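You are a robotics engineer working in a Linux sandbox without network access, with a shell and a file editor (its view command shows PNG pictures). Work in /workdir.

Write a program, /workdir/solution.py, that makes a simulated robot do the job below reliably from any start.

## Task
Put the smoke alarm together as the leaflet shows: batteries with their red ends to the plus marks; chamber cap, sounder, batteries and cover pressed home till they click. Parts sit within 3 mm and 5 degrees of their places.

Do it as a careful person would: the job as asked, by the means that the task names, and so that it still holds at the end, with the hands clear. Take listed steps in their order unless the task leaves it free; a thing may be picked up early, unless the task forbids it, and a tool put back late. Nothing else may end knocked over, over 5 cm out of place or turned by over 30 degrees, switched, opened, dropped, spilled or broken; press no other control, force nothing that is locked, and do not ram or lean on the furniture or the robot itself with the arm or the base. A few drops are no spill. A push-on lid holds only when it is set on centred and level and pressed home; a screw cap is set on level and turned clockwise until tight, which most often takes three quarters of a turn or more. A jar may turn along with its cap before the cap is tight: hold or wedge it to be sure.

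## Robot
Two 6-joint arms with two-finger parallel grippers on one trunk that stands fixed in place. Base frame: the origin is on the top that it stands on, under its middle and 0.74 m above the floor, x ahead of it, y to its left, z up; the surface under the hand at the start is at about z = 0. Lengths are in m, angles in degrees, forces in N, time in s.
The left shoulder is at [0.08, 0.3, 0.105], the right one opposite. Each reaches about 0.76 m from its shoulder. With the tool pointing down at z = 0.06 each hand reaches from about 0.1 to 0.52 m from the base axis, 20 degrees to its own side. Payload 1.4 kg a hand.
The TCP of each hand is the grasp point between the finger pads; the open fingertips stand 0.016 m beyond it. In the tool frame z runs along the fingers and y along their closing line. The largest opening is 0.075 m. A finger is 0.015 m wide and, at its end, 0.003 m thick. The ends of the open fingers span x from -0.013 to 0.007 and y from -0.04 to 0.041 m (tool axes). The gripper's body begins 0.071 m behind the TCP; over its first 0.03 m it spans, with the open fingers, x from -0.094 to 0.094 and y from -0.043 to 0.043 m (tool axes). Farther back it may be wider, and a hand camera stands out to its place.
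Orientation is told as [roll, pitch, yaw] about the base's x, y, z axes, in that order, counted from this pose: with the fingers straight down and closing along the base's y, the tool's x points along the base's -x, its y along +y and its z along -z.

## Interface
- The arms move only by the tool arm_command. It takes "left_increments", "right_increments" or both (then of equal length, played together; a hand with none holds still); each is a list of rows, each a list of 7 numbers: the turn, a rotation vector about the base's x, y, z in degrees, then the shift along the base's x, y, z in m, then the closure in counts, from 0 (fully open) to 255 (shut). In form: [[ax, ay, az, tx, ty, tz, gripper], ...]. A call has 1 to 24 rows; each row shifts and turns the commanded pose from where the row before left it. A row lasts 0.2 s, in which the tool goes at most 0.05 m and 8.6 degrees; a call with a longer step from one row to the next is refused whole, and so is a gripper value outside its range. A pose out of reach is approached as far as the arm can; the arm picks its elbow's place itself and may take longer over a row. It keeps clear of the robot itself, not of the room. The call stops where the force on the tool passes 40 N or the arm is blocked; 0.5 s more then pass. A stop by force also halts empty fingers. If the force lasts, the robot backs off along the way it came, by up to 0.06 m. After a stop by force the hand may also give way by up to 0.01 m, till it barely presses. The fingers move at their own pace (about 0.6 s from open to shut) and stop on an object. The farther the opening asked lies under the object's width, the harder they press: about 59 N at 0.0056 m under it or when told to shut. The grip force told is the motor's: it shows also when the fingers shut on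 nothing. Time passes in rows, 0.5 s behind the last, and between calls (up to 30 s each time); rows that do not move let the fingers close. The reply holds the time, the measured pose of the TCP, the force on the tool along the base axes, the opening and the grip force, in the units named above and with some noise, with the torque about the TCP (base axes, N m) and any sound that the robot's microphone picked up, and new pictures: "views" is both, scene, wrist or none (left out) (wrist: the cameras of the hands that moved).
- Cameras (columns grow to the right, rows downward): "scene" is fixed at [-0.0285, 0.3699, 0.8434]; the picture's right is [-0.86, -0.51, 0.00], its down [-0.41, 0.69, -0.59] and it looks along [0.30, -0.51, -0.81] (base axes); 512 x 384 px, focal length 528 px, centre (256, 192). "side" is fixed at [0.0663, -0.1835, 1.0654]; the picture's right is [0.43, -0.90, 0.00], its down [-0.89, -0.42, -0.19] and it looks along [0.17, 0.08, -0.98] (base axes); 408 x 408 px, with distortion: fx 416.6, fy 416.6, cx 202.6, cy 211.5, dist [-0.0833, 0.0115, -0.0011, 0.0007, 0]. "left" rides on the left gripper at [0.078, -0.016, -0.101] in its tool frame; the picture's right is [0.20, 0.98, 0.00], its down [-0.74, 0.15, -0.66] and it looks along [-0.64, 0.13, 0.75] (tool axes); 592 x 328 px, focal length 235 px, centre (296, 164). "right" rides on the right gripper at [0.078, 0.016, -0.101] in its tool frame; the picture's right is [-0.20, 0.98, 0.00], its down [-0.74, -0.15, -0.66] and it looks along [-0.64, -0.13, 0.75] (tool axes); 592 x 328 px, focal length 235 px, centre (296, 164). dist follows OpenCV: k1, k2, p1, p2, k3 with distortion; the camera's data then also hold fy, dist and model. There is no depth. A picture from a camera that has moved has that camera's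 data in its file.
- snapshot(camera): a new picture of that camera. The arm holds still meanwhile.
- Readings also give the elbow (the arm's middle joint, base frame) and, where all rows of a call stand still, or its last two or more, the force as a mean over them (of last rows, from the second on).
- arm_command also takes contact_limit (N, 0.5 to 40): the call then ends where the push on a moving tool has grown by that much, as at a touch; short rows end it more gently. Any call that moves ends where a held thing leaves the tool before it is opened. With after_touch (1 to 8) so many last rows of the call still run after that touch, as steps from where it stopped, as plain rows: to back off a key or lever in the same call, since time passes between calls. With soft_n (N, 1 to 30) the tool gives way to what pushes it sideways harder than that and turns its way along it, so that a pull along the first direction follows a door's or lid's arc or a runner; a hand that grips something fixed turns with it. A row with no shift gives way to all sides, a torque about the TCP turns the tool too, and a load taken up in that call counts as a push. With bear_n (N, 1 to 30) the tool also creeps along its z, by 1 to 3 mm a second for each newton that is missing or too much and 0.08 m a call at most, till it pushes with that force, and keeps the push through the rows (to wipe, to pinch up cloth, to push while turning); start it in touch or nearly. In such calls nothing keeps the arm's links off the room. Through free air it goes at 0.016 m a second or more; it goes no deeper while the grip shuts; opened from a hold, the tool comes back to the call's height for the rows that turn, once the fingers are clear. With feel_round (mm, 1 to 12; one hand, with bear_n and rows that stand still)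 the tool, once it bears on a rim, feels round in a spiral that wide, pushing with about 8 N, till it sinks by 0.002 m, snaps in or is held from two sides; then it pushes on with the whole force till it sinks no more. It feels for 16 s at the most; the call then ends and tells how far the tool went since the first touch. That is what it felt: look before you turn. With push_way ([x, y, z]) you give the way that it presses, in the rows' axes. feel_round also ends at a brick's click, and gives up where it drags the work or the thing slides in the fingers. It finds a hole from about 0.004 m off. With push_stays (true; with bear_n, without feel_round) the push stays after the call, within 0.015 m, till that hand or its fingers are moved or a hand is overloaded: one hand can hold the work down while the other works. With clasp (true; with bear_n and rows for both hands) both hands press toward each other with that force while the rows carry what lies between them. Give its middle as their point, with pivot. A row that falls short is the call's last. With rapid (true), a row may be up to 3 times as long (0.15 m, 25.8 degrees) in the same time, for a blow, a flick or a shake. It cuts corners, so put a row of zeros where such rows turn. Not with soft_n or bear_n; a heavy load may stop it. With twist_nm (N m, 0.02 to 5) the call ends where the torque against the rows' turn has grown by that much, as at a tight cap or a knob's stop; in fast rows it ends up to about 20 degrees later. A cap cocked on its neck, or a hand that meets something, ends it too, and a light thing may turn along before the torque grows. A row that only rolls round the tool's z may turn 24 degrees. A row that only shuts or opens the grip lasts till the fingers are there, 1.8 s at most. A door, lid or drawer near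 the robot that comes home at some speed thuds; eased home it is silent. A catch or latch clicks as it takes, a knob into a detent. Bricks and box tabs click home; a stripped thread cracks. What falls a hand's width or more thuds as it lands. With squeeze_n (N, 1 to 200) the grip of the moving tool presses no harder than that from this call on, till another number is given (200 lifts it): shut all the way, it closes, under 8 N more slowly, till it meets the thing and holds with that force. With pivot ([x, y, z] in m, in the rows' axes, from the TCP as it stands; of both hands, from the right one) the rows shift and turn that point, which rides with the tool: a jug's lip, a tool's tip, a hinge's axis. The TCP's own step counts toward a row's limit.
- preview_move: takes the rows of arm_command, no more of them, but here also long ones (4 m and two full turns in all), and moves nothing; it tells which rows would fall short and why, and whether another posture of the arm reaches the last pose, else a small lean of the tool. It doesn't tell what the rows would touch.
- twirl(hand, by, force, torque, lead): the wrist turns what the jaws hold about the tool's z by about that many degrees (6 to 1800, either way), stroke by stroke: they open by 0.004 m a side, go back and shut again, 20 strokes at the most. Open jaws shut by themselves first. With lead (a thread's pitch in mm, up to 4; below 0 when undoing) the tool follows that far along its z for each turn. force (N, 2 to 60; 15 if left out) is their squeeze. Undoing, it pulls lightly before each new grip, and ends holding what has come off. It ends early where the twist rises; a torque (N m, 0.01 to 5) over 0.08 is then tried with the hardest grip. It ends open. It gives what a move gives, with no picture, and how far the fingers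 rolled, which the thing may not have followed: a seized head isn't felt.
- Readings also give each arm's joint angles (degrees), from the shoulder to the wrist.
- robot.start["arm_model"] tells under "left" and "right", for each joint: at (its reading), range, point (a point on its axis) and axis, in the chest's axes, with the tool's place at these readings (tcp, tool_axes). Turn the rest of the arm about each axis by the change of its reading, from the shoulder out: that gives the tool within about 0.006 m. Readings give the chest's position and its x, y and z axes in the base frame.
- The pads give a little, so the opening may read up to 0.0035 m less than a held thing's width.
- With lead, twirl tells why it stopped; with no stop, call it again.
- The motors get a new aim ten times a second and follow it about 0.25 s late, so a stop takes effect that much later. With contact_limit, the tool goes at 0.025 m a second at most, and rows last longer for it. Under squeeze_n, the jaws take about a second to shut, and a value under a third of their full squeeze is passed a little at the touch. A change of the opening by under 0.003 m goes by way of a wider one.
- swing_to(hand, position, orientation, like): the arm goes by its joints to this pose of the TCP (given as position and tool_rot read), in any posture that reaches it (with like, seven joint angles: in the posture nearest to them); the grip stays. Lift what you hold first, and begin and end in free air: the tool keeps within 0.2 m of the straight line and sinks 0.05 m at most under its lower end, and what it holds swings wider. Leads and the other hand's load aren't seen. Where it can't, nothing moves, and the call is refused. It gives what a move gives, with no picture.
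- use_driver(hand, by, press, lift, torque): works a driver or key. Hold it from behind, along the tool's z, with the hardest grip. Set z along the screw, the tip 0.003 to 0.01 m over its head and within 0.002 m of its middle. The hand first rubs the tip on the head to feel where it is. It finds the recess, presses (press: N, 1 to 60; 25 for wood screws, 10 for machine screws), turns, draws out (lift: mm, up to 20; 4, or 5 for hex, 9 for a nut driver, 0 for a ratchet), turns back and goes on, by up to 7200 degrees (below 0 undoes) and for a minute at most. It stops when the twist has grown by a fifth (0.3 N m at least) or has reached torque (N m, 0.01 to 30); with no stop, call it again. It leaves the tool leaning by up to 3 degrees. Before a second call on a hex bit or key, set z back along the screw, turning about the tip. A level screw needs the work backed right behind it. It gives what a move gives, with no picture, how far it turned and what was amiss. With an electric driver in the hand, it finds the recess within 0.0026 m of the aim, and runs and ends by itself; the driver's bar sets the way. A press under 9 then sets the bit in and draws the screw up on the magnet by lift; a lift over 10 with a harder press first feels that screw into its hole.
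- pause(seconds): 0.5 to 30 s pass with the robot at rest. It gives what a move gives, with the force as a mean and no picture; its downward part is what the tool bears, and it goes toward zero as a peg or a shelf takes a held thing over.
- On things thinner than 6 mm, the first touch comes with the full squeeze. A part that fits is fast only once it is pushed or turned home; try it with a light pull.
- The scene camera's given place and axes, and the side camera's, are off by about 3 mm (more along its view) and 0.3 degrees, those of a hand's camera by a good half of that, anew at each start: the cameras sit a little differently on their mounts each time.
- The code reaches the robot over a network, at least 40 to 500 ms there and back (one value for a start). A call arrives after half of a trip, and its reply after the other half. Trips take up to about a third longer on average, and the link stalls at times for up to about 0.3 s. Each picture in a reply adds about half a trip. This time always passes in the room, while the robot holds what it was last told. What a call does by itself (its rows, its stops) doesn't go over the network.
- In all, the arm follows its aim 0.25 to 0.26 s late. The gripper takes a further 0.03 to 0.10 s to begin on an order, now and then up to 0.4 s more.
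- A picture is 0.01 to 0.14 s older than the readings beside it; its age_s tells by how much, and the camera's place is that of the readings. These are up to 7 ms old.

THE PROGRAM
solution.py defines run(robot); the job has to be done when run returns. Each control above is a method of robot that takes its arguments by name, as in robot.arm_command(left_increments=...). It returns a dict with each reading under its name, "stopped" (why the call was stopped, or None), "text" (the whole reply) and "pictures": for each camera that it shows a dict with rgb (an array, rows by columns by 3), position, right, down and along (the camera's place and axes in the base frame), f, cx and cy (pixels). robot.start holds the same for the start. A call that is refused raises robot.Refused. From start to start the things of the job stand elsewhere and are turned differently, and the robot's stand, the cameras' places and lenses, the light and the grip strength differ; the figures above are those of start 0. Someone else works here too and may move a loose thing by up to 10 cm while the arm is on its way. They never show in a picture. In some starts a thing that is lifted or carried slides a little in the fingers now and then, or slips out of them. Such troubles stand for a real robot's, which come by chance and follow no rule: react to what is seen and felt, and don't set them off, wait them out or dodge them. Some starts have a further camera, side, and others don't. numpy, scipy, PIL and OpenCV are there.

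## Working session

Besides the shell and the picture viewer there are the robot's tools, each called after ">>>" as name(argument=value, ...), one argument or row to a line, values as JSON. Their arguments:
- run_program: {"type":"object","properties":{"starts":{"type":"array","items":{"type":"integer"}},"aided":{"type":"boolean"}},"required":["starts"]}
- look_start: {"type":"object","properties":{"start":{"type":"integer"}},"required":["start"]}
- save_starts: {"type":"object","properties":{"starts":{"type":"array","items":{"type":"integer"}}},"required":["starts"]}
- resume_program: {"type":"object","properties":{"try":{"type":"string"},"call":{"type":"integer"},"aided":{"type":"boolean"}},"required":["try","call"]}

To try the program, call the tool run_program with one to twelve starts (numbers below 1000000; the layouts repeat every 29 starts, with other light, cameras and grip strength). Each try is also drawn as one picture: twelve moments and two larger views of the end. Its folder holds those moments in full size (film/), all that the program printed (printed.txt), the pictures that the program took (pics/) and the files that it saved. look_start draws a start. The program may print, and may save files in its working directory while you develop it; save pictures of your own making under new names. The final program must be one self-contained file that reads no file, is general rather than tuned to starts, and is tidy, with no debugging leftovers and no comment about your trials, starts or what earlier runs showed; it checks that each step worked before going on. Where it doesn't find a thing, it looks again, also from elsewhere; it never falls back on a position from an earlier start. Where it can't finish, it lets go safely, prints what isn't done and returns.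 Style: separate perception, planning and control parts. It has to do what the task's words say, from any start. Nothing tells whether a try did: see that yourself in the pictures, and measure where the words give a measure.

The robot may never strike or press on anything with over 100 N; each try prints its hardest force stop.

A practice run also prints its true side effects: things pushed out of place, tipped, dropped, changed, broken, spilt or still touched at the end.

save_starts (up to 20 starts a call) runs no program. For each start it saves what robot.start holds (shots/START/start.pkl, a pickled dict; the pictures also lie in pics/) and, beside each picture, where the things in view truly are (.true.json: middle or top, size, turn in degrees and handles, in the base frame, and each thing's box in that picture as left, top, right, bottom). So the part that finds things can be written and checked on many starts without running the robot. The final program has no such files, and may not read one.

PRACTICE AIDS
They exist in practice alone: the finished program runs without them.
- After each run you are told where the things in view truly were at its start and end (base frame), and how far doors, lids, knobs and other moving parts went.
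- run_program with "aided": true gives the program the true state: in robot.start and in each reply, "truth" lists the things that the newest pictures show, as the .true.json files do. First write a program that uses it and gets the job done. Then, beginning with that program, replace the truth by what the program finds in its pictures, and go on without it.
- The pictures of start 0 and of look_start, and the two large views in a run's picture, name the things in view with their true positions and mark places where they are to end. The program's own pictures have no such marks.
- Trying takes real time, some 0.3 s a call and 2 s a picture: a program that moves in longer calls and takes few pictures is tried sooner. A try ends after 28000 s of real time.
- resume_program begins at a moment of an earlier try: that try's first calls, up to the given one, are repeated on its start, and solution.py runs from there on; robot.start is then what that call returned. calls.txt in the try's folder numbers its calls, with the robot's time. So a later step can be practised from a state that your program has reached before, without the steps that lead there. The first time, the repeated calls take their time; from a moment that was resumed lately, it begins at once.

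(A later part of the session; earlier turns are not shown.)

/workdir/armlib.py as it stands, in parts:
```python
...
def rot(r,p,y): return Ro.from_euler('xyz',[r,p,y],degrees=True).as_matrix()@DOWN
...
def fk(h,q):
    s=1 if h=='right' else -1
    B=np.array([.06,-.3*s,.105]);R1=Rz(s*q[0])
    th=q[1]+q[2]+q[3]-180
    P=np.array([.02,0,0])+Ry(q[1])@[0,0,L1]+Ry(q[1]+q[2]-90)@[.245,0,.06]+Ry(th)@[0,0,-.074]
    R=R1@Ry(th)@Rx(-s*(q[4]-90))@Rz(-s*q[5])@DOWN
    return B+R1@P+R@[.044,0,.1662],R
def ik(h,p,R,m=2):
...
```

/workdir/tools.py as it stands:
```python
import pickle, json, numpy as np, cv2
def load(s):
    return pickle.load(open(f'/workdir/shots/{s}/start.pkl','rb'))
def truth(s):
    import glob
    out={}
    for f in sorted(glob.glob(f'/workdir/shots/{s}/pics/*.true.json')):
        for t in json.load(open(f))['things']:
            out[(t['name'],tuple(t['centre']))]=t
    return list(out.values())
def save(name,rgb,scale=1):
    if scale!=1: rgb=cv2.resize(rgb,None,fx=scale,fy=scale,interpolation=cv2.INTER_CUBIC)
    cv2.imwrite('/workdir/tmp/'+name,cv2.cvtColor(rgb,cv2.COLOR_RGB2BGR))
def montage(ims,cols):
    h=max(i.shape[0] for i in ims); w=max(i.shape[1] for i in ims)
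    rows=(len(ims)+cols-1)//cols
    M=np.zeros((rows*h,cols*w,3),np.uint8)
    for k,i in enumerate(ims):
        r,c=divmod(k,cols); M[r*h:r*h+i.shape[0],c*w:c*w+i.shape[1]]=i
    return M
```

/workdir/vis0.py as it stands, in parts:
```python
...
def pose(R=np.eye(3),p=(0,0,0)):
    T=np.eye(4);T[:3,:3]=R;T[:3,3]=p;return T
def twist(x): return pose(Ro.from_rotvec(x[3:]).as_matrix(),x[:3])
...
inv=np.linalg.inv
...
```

View /workdir/tmp/a.png

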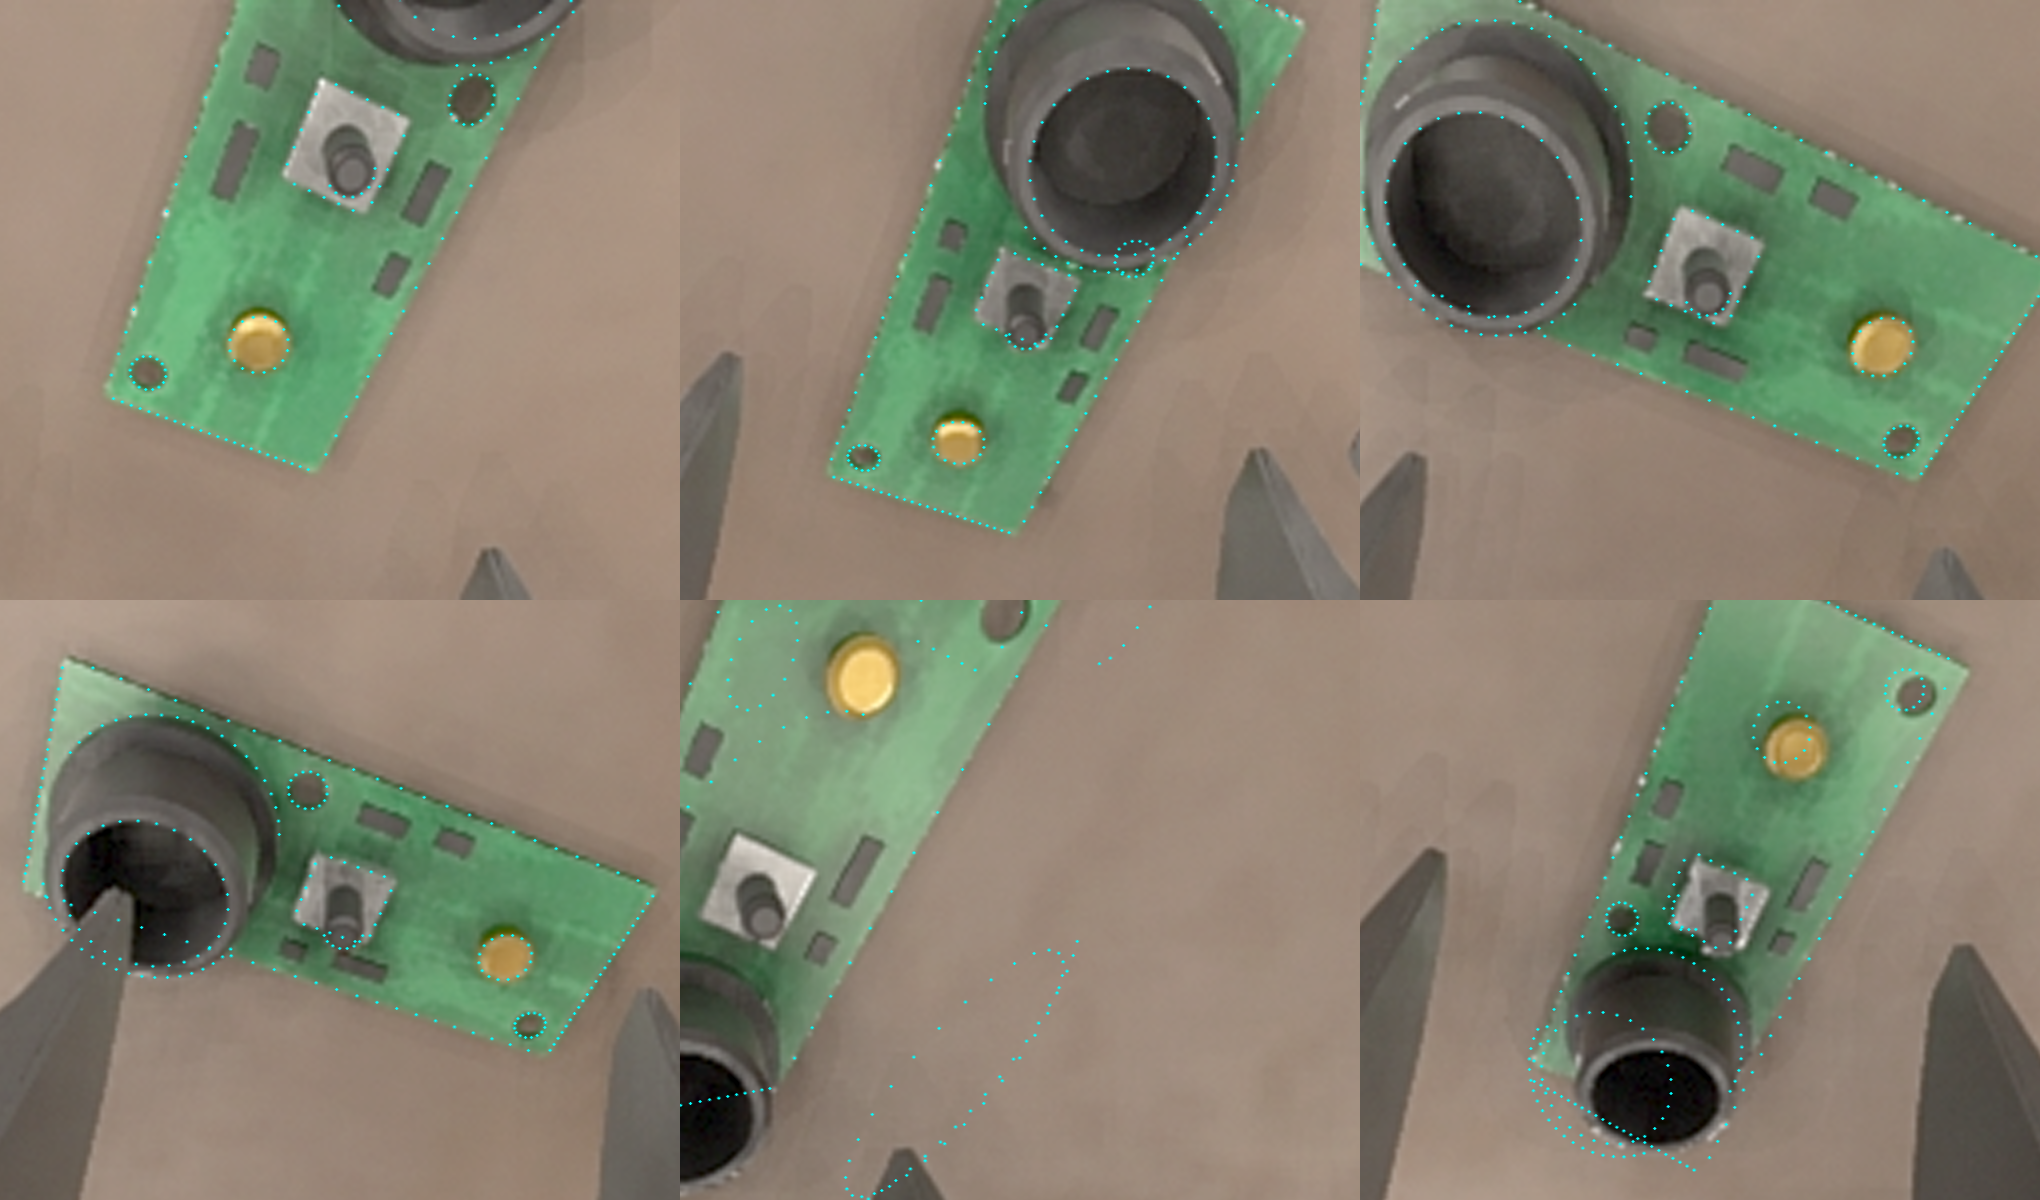

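```bash
cd /workdir
cat > t.py <<'E'
from armlib import *
import re
np.set_printoptions(precision=2,suppress=True,linewidth=200)
for s in (4,):
    L=pickle.load(open(f'runs/006_start{s}/log.pkl','rb'));T=[l for l in open(f'runs/006_start{s}/printed.txt') if re.match(r'\d+ ',l)]
    prev=None
    for i,d in enumerate(L[:-1]):
        h=d['hand'];R=rot(*d[h+'_tool_rot']);p=np.array(d[h+'_position']);q=ik(h,p,R,-3)
        if d['tag']=='base' and h=='right': cp=np.array(re.search(r'cmd \[(.*?)\]',T[i]).group(1).split(),float);last=(cp,R)
        if d['tag']=='fine':
            cp=np.array(re.search(r'cmd \[(.*?)\]',T[i]).group(1).split(),float);b=np.degrees(np.arctan2(-.19+.3,.317-.06));qc=ik(h,cp,rot(0,0,b))
            print(i,cp*1000,p*1000,'qc',qc,'q-qc',q-qc,d[h+'_wrist_force'])
E
python3 t.py
cat > cal1.py <<'E'
from vis0 import *
import armlib as al
np.set_printoptions(precision=2,suppress=True,linewidth=200)
data=pickle.load(open('tmp/cal0.pkl','rb'))
for key,D in data.items():
    h=key[1];D=[d for d in D if d[4]>130]
    if len(D)<4: continue
    m=np.diag([1,1 if h=='right' else -1,1]);Rc=Ro.from_euler('xyz',[-41.07,0,101.7],degrees=True).as_matrix()
    if h=='left': Rc=m@Rc@np.diag([-1,1,1])
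    def res(x,show=False):
        o=[]
        for tool,C,T,med,n,W,i in D:
            q=al.ik(h,tool[:3,3]/1000,tool[:3,:3],-3);p,R=al.fk(h,q+x[:6])
            Cm=pose(Rc,m@[77.8,16.2,-101])@twist(np.r_[x[9:12],np.radians(x[12:15])])
            Wb=W@twist(np.r_[x[6:8],x[15],0,0,np.radians(x[8])])
            E=inv(pose(R,p*1000))@Wb@inv(T)@inv(Cm);e=np.r_[E[:3,3],Ro.from_matrix(E[:3,:3]).as_rotvec(degrees=True)]
            if show:print('   ',e)
            o.append(e/[.5,.5,.5,.2,.2,.2])
        return np.r_[np.concatenate(o),x/([5]*6+[3,3,.3]+[1.5]*3+[.15]*3+[1])]
    r=least_squares(res,np.zeros(16));print(key,r.x);res(r.x,True)
E
python3 cal1.py
```

```text
17 [ 322. -190.   80.] [ 324.3 -189.5   77.3] qc [ 22.83  13.01 100.34  66.65  90.    -0.34] q-qc [-0.12  0.6  -0.12 -0.48  0.    0.25] [2.2, 1.1, -0.1]
18 [ 323. -190.   80.] [ 324.1 -189.4   77.2] qc [ 22.76  13.21 100.09  66.7   90.    -0.41] q-qc [-0.03  0.37  0.18 -0.55  0.    0.34] [0.5, 0.2, 0.3]
19 [ 324. -190.   80.] [ 323.8 -190.3   77.3] qc [22.69 13.41 99.85 66.75 90.   -0.48] q-qc [-0.11  0.31  0.28 -0.3   0.    0.46] [-1.6, -1.3, -2.2]
20 [ 325. -190.   80.] [ 323.9 -190.2   77.3] qc [22.63 13.61 99.6  66.79 90.   -0.55] q-qc [-0.03  0.05  0.59 -0.45  0.    0.54] [-0.9, -0.2, -0.6]
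21 [ 325. -192.   80.] [ 324.1 -190.6   77.4] qc [22.31 13.44 99.81 66.75 90.   -0.87] q-qc [ 0.22  0.22  0.36 -0.38  0.    0.69] [-0.5, 0.0, -1.0]
22 [ 325. -194.   80.] [ 324.7 -192.    77.7] qc [ 21.98  13.28 100.01  66.71  90.    -1.19] q-qc [ 0.29  0.37  0.1  -0.27  0.    0.66] [1.0, 2.0, 0.1]
23 [ 325. -196.   80.] [ 325.8 -194.3   77.5] qc [ 21.66  13.12 100.2   66.68  90.    -1.51] q-qc [ 0.18  0.57 -0.1  -0.27  0.    0.55] [4.1, 1.8, 0.9]
24 [ 325. -198.   80.] [ 326.  -195.8   77.8] qc [ 21.34  12.96 100.4   66.64  90.    -1.84] q-qc [ 0.23  0.64 -0.25 -0.19  0.    0.7 ] [1.4, 1.4, 0.1]
25 [ 325. -198.   78.] [ 326.1 -195.8   77.8] qc [ 21.34  13.04 100.77  66.19  90.    -1.84] q-qc [ 0.23  0.59 -0.65  0.26  0.    0.7 ] [1.9, 2.1, 1.0]
26 [ 325. -198.   76.] [ 325.5 -196.2   76.2] qc [ 21.34  13.11 101.13  65.75  90.    -1.84] q-qc [ 0.2   0.51 -0.63  0.42  0.01  0.67] [1.8, 1.3, 0.6]
27 [ 325. -198.   74.] [ 325.3 -196.1   74.3] qc [ 21.34  13.2  101.5   65.31  90.    -1.84] q-qc [ 0.23  0.48 -0.61  0.43  0.01  0.7 ] [1.8, 1.8, 0.9]
28 [ 325. -198.   72.] [ 325.1 -196.2   72.7] qc [ 21.34  13.28 101.85  64.87  90.    -1.84] q-qc [ 0.22  0.32 -0.52  0.4   0.    0.7 ] [3.4, 1.0, 2.1]
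29 [ 323. -198.   72.] [ 323.6 -196.6   70.9] qc [ 21.46  12.88 102.35  64.77  90.    -1.71] q-qc [ 0.13  0.65 -0.48  0.23  0.01  0.6 ] [3.6, 2.8, 0.0]
30 [ 321. -198.   72.] [ 321.7 -197.5   70.6] qc [ 21.59  12.49 102.84  64.68  90.    -1.58] q-qc [-0.02  0.7  -0.45  0.25  0.01  0.45] [3.1, 2.6, -0.1]
31 [ 319. -198.   72.] [ 320.5 -197.7   71. ] qc [ 21.72  12.09 103.32  64.59  90.    -1.45] q-qc [-0.1   0.74 -0.6   0.26  0.01  0.28] [3.7, 1.1, 0.2]
32 [ 317. -198.   72.] [ 318.1 -198.3   70.1] qc [ 21.86  11.7  103.8   64.5   90.    -1.31] q-qc [-0.15  0.83 -0.47  0.24  0.01  0.12] [2.1, 1.4, 1.0]
33 [ 317. -196.   72.] [ 317.8 -197.8   70.2] qc [ 22.19  11.86 103.61  64.54  90.    -0.98] q-qc [-0.38  0.65 -0.27  0.22  0.01 -0.11] [1.8, 0.1, 0.1]
34 [ 317. -194.   72.] [ 317.1 -196.2   70. ] qc [ 22.52  12.02 103.41  64.57  90.    -0.65] q-qc [-0.39  0.49 -0.02  0.14  0.01 -0.22] [-0.9, -1.3, -0.8]
35 [ 317. -192.   72.] [ 316.2 -194.5   70.2] qc [ 22.85  12.18 103.21  64.61  90.    -0.33] q-qc [-0.36  0.18  0.29  0.03  0.01 -0.29] [0.2, -0.2, 0.0]
36 [ 317. -190.   72.] [ 315.6 -192.8   70.4] qc [ 23.17  12.35 103.01  64.65  90.    -0.  ] q-qc [-0.37  0.12  0.33  0.15  0.   -0.3 ] [-0.4, -0.7, -1.3]
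37 [ 317. -190.   74.] [ 315.6 -192.8   70.5] qc [ 23.17  12.26 102.65  65.09  90.    -0.  ] q-qc [-0.37  0.11  0.77 -0.38  0.   -0.3 ] [-0.6, -1.4, -1.3]
38 [ 317. -190.   76.] [ 316.1 -192.8   72.1] qc [ 23.17  12.18 102.29  65.53  90.    -0.  ] q-qc [-0.4   0.22  0.73 -0.44  0.   -0.33] [-3.2, -1.4, -2.6]
39 [ 317. -190.   78.] [ 316.4 -192.4   74.1] qc [ 23.17  12.1  101.92  65.98  90.    -0.  ] q-qc [-0.36  0.3   0.62 -0.42  0.   -0.29] [-1.4, -1.0, -1.4]
40 [ 317. -190.   80.] [ 315.9 -192.8   75.5] qc [ 23.17  12.03 101.55  66.42  90.    -0.  ] q-qc [-0.39  0.37  0.71 -0.38  0.   -0.32] [-1.4, -1.8, -3.2]
(4, 'right') [ 2.53 -2.77  2.56 -6.66  1.89 -0.92 12.68  2.92  0.1  -0.45  2.54  1.21  0.09  0.06  0.07 -0.19]
    [-0.16 -0.01  0.46  0.02  0.13  0.13]
    [ 0.43 -0.14 -0.05 -0.14 -0.12 -0.19]
    [-0.45 -0.18 -1.76 -0.25 -0.07 -0.11]
    [-0.1   0.21  1.27  0.13  0.29  0.18]
(10, 'left') [ -0.07  -0.     0.56   3.16   1.17  -1.01 -15.89   2.45   0.14  -0.94   1.72  -1.97   0.15  -0.07  -0.03   2.08]
    [ 0.33  0.1  -1.13 -0.02 -0.1  -0.07]
    [-0.35 -0.1  -0.15 -0.05  0.04 -0.04]
    [-0.1  -0.85 -0.24  0.2  -0.04  0.3 ]
    [0.7  0.65 0.34 0.05 0.29 0.15]
    [-0.52  0.65 -0.31  0.04 -0.23 -0.14]
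    [ 0.36  0.51 -0.06 -0.08  0.07 -0.2 ]
    [ 0.62 -0.57  0.93  0.09  0.13 -0.16]
    [-0.39 -0.07  0.85  0.16  0.07  0.26]
    [ 1.34 -0.65 -0.88  0.05  0.34  0.29]
    [-1.44  0.13  0.12 -0.18 -0.38 -0.38]
    [-0.56  0.11  0.22 -0.09  0.11  0.01]
(15, 'left') [ 0.44  0.68 -1.05 -2.32  1.56  0.73 12.57 -0.78 -0.82  0.13  1.32 -0.15 -0.1  -0.03 -0.03  0.24]
    [-0.78  0.45 -0.61  0.05 -0.17 -0.25]
    [ 0.77  0.76  1.51  0.03  0.07 -0.46]
    [-0.48  0.02 -0.3   0.02 -0.    0.37]
    [ 0.41 -1.2  -0.71 -0.05 -0.04  0.34]
(15, 'right') [ 0.5  -0.1   0.12  0.64  1.64  1.66 -3.71  0.11 -0.14  0.34  1.76 -3.21  0.05  0.03  0.02  0.48]
    [-0.57 -0.4  -0.66 -0.04 -0.23  0.13]
    [-0.18  0.58  0.12 -0.04  0.08  0.04]
    [-0.06 -0.38 -0.    0.04  0.13  0.16]
    [ 0.66  0.35  0.51 -0.16  0.06  0.17]
    [-0.64  0.68 -0.25  0.11 -0.15 -0.28]
    [ 0.51  0.51  0.04 -0.16 -0.02 -0.28]
    [ 0.53 -0.03  0.36 -0.03  0.09 -0.19]
    [-0.52 -0.37 -0.16  0.1   0.04  0.02]
    [ 1.01 -0.51 -0.82  0.04  0.11  0.06]
    [-0.64 -0.37  0.46  0.04  0.04  0.17]
```

```bash
cd /workdir
cat > t.py <<'E'
from tools import *
np.set_printoptions(precision=2,suppress=True,linewidth=200)
def proj(p,P):
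    Q=(np.array(P)-p['position'])@np.c_[p['right'],p['down'],p['along']];x=Q[...,0]/Q[...,2];y=Q[...,1]/Q[...,2]
    if 'dist' in p:
        r2=x*x+y*y;k=1+p['dist'][0]*r2+p['dist'][1]*r2*r2;x=x*k;y=y*k
    return np.stack([x*p['f']+p['cx']-.5,y*p['f']+p['cy']-.5],-1)
rows={}
for s in range(40):
    st=load(s)
    for c in('scene','side'):
        p=st['pictures'][c]
        for t in json.load(open(f'shots/{s}/pics/000_{c}.true.json'))['things']:
            if t['name'] in('insect screen','chamber cap','sounder','blue battery'):
                b=t['box'];u,v=(b[0]+b[2])/2,(b[1]+b[3])/2;r=max(b[2]-b[0],b[3]-b[1])
                rows.setdefault(t['name'],[]).append(cv2.resize(cv2.getRectSubPix(p['rgb'],(2*r,2*r),(u,v)),(64,64),interpolation=2))
save('a.png',montage(sum([rows[k][:56]+[np.zeros((64,64,3),'u1')]*(56-len(rows[k][:56])) for k in rows],[]),28))
E
python3 t.py
```

```text
Traceback (most recent call last):
  File "/workdir/t.py", line 15, in <module>
    b=t['box'];u,v=(b[0]+b[2])/2,(b[1]+b[3])/2;r=max(b[2]-b[0],b[3]-b[1])
      ~^^^^^^^
KeyError: 'box'
```

View /workdir/tmp/a.png

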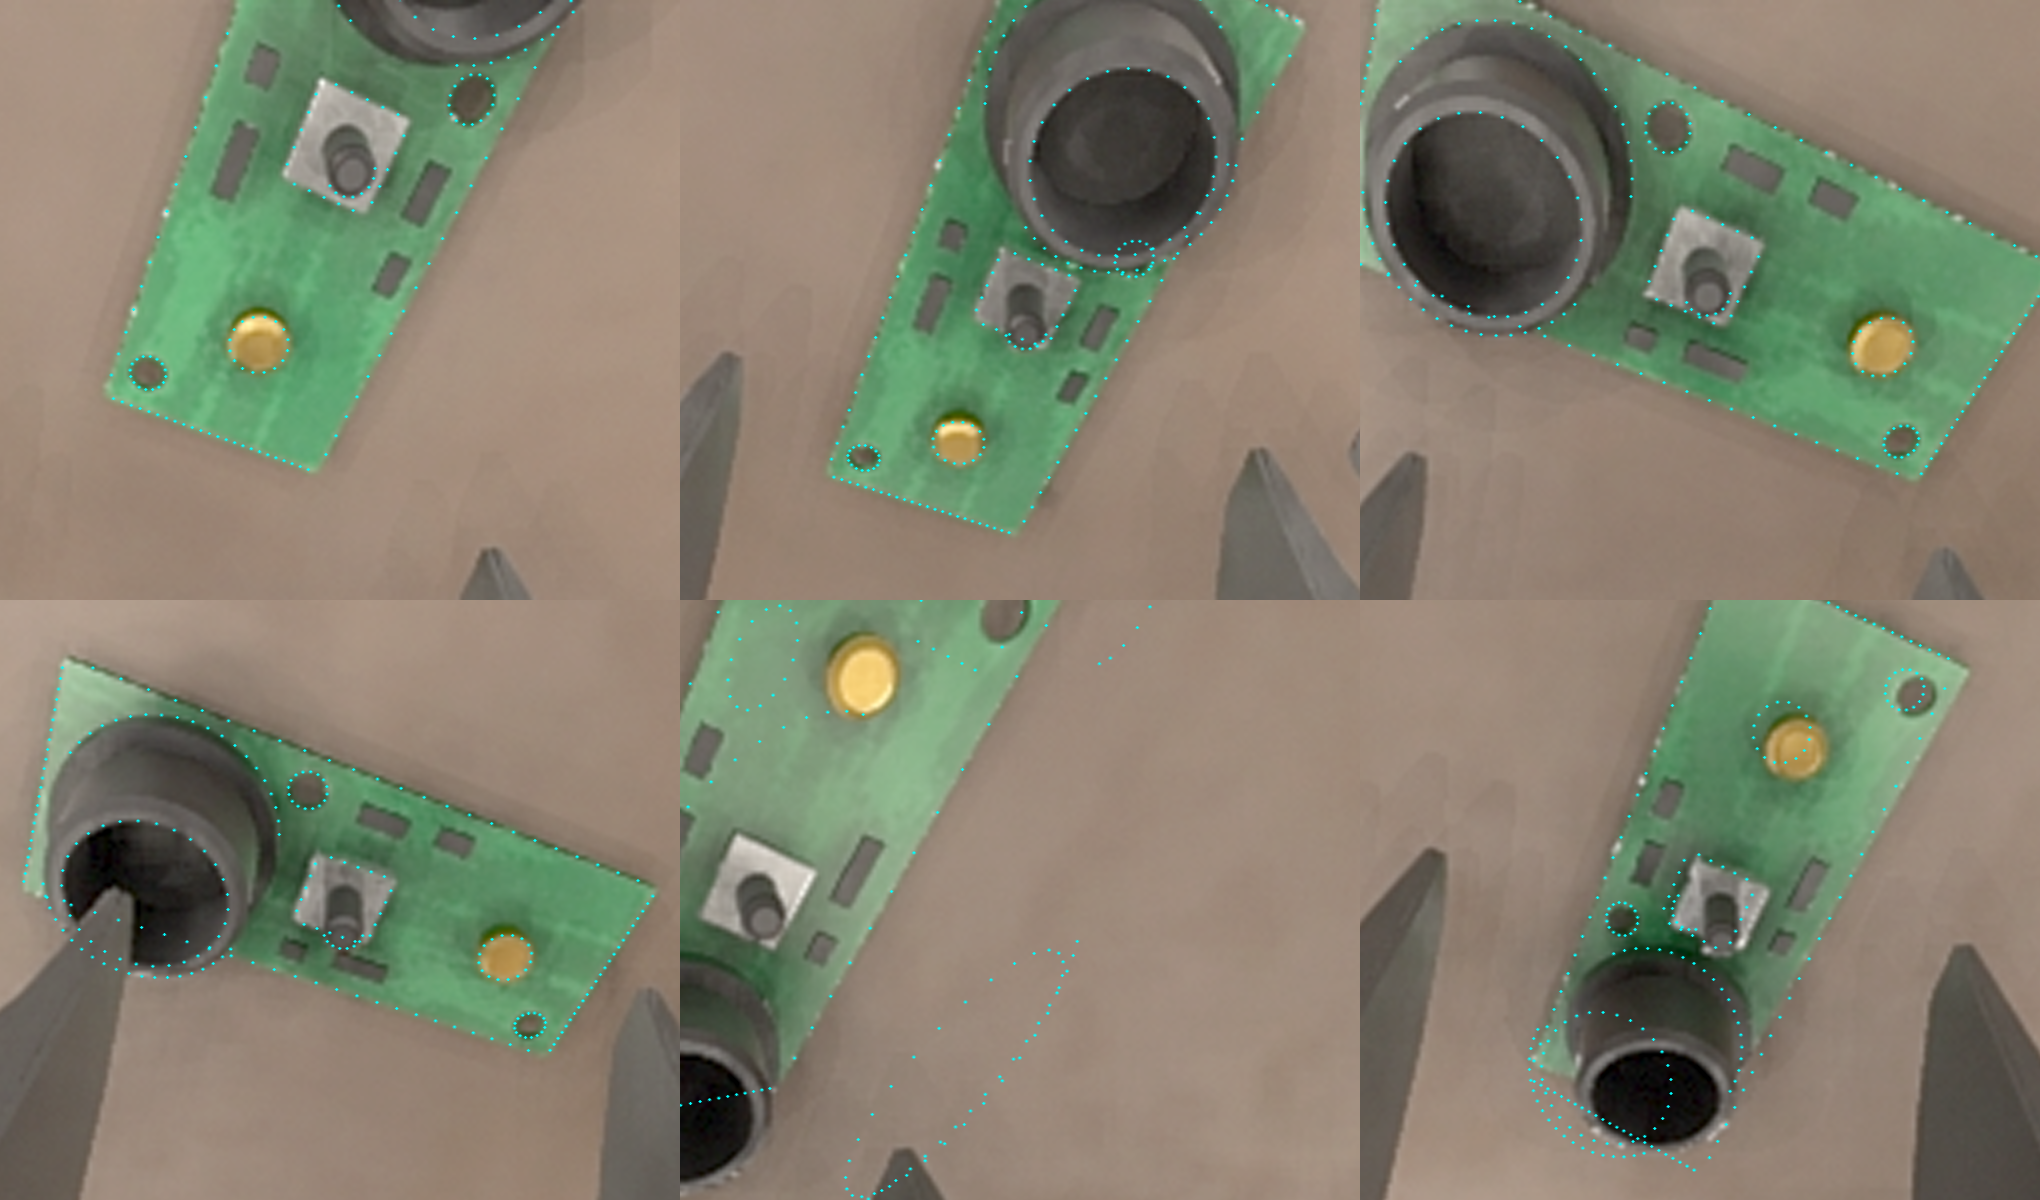

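```bash
cd /workdir; ls; cat armlib.py; cat tools.py
```

```text
__pycache__
armlib.py
ba0.py
ba1.py
ba2.py
cal0.py
cal1.py
kin0.py
pics
runs
shots
solution.py
start0
t.py
tmp
tools.py
vis0.py
import numpy as np, pickle
from scipy.spatial.transform import Rotation as Ro
np.set_printoptions(precision=4,suppress=True,linewidth=200)
DOWN=np.diag([-1.,1,-1])
def rot(r,p,y): return Ro.from_euler('xyz',[r,p,y],degrees=True).as_matrix()@DOWN
def Rx(a): return Ro.from_euler('x',a,degrees=True).as_matrix()
def Ry(a): return Ro.from_euler('y',a,degrees=True).as_matrix()
def Rz(a): return Ro.from_euler('z',a,degrees=True).as_matrix()
LO=np.array([-148,-88,2,-88,2,-118.]);HI=np.array([173,118,175,88,178,118.])
L1=0.264;L2=np.hypot(.245,.06);A2=np.degrees(np.arctan2(.245,.06))
def fk(h,q):
    s=1 if h=='right' else -1
    B=np.array([.06,-.3*s,.105]);R1=Rz(s*q[0])
    th=q[1]+q[2]+q[3]-180
    P=np.array([.02,0,0])+Ry(q[1])@[0,0,L1]+Ry(q[1]+q[2]-90)@[.245,0,.06]+Ry(th)@[0,0,-.074]
    R=R1@Ry(th)@Rx(-s*(q[4]-90))@Rz(-s*q[5])@DOWN
    return B+R1@P+R@[.044,0,.1662],R
def ik(h,p,R,m=2):
    s=1 if h=='right' else -1
    W=np.array(p)-R@[.044,0,.1662]-[.06,-.3*s,.105]
    a=np.degrees(np.arctan2(W[1],W[0]))
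    th,b,c=Ro.from_matrix(Rz(-a)@R@DOWN).as_euler('YXZ',degrees=True)
    P=Rz(-a)@W-[.02,0,0]+Ry(th)@[0,0,.074]
    d=np.hypot(P[0],P[2]);cs=(d*d-L1*L1-L2*L2)/(2*L1*L2)
    if abs(cs)>0.985: return None
    e=np.arccos(cs)
    q2=np.degrees(np.arctan2(P[0],P[2])-np.arctan2(L2*np.sin(e),L1+L2*cs))
    q3=np.degrees(e)+90-A2
    q=np.array([s*a,q2,q3,th+180-q2-q3,90-s*b,-s*c])
    return q if np.all(q>LO+m) and np.all(q<HI-m) else None
LOG=[]
class Arm:
    def __init__(s,robot,h):
        s.r=robot;s.h=h;s.read(robot.start);s.cp=s.p.copy();s.cR=s.R.copy();s.g=0
    def read(s,d):
        s.d=d;s.p=np.array(d[s.h+'_position']);s.R=rot(*d[s.h+'_tool_rot']);s.q=np.delete(d[s.h+'_joint angles'],2)
    def play(s,poses,views=None,hold=0,tag='',**k):
        rows=[];p,R=s.cp,s.cR
        for a,b in poses:
            rows.append([float(x) for x in list(Ro.from_matrix(b@R.T).as_rotvec(degrees=True))+list(a-p)+[s.g]]);p,R=a,b
        rows+=[[0]*6+[s.g]]*hold
        while rows:
            kk=dict(k)
            if views and len(rows)<=24:kk['views']=views
            d=s.r.arm_command(**{s.h+'_increments':rows[:24]},**kk);rows=rows[24:]
        s.read(d);s.cp=np.array(p,float);s.cR=R
        extra=[l for l in d['text'].split('\n') if not l.startswith(('left_','right_','chest','t:')) and 'joints allow' not in l]
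        print(len(LOG),tag,s.h[0],'t',d['t'],'cmd',s.cp,'err',((s.p-s.cp)*1000).round(1),Ro.from_matrix(s.R@R.T).as_rotvec(degrees=True).round(1),'F',d[s.h+'_wrist_force'],'op',d[s.h+'_opening'],d[s.h+'_finger_force'],extra)
        d['hand']=s.h;d['tag']=tag;LOG.append(d)
        return d
    def line(s,p,R=None,views=None,step=0.03,**k):
        R=s.cR if R is None else R
        dp=np.array(p)-s.cp;rv=Ro.from_matrix(R@s.cR.T).as_rotvec(degrees=True)
        n=int(max(1,np.ceil(np.linalg.norm(dp)/step),np.ceil(np.linalg.norm(rv)/7)))
        return s.play([(s.cp+dp*i/n,Ro.from_rotvec(rv*i/n,degrees=True).as_matrix()@s.cR) for i in range(1,n+1)],views,**k)
    def go(s,p,R,views=None,**k):
        q1=ik(s.h,p,R);q0=ik(s.h,s.cp,s.cR,-1)
        if q1 is None: print('unreachable',p);return None
        P=[fk(s.h,q0+(q1-q0)*t) for t in np.linspace(0,1,21)]
        n=max(max(np.linalg.norm(a[0]-b[0])/.04,np.degrees(Ro.from_matrix(a[1]@b[1].T).magnitude())/8) for a,b in zip(P,P[1:]))
        n=max(1,int(np.ceil(n*20)))
        return s.play([fk(s.h,q0+(q1-q0)*i/n) for i in range(1,n+1)],views,**k)
def dump(): pickle.dump(LOG,open('log.pkl','wb'))
import pickle, json, numpy as np, cv2
def load(s):
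    return pickle.load(open(f'/workdir/shots/{s}/start.pkl','rb'))
def truth(s):
    import glob
    out={}
    for f in sorted(glob.glob(f'/workdir/shots/{s}/pics/*.true.json')):
        for t in json.load(open(f))['things']:
            out[(t['name'],tuple(t['centre']))]=t
    return list(out.values())
def save(name,rgb,scale=1):
    if scale!=1: rgb=cv2.resize(rgb,None,fx=scale,fy=scale,interpolation=cv2.INTER_CUBIC)
    cv2.imwrite('/workdir/tmp/'+name,cv2.cvtColor(rgb,cv2.COLOR_RGB2BGR))
def montage(ims,cols):
    h=max(i.shape[0] for i in ims); w=max(i.shape[1] for i in ims)
    rows=(len(ims)+cols-1)//cols
    M=np.zeros((rows*h,cols*w,3),np.uint8)
    for k,i in enumerate(ims):
        r,c=divmod(k,cols); M[r*h:r*h+i.shape[0],c*w:c*w+i.shape[1]]=i
    return M
```

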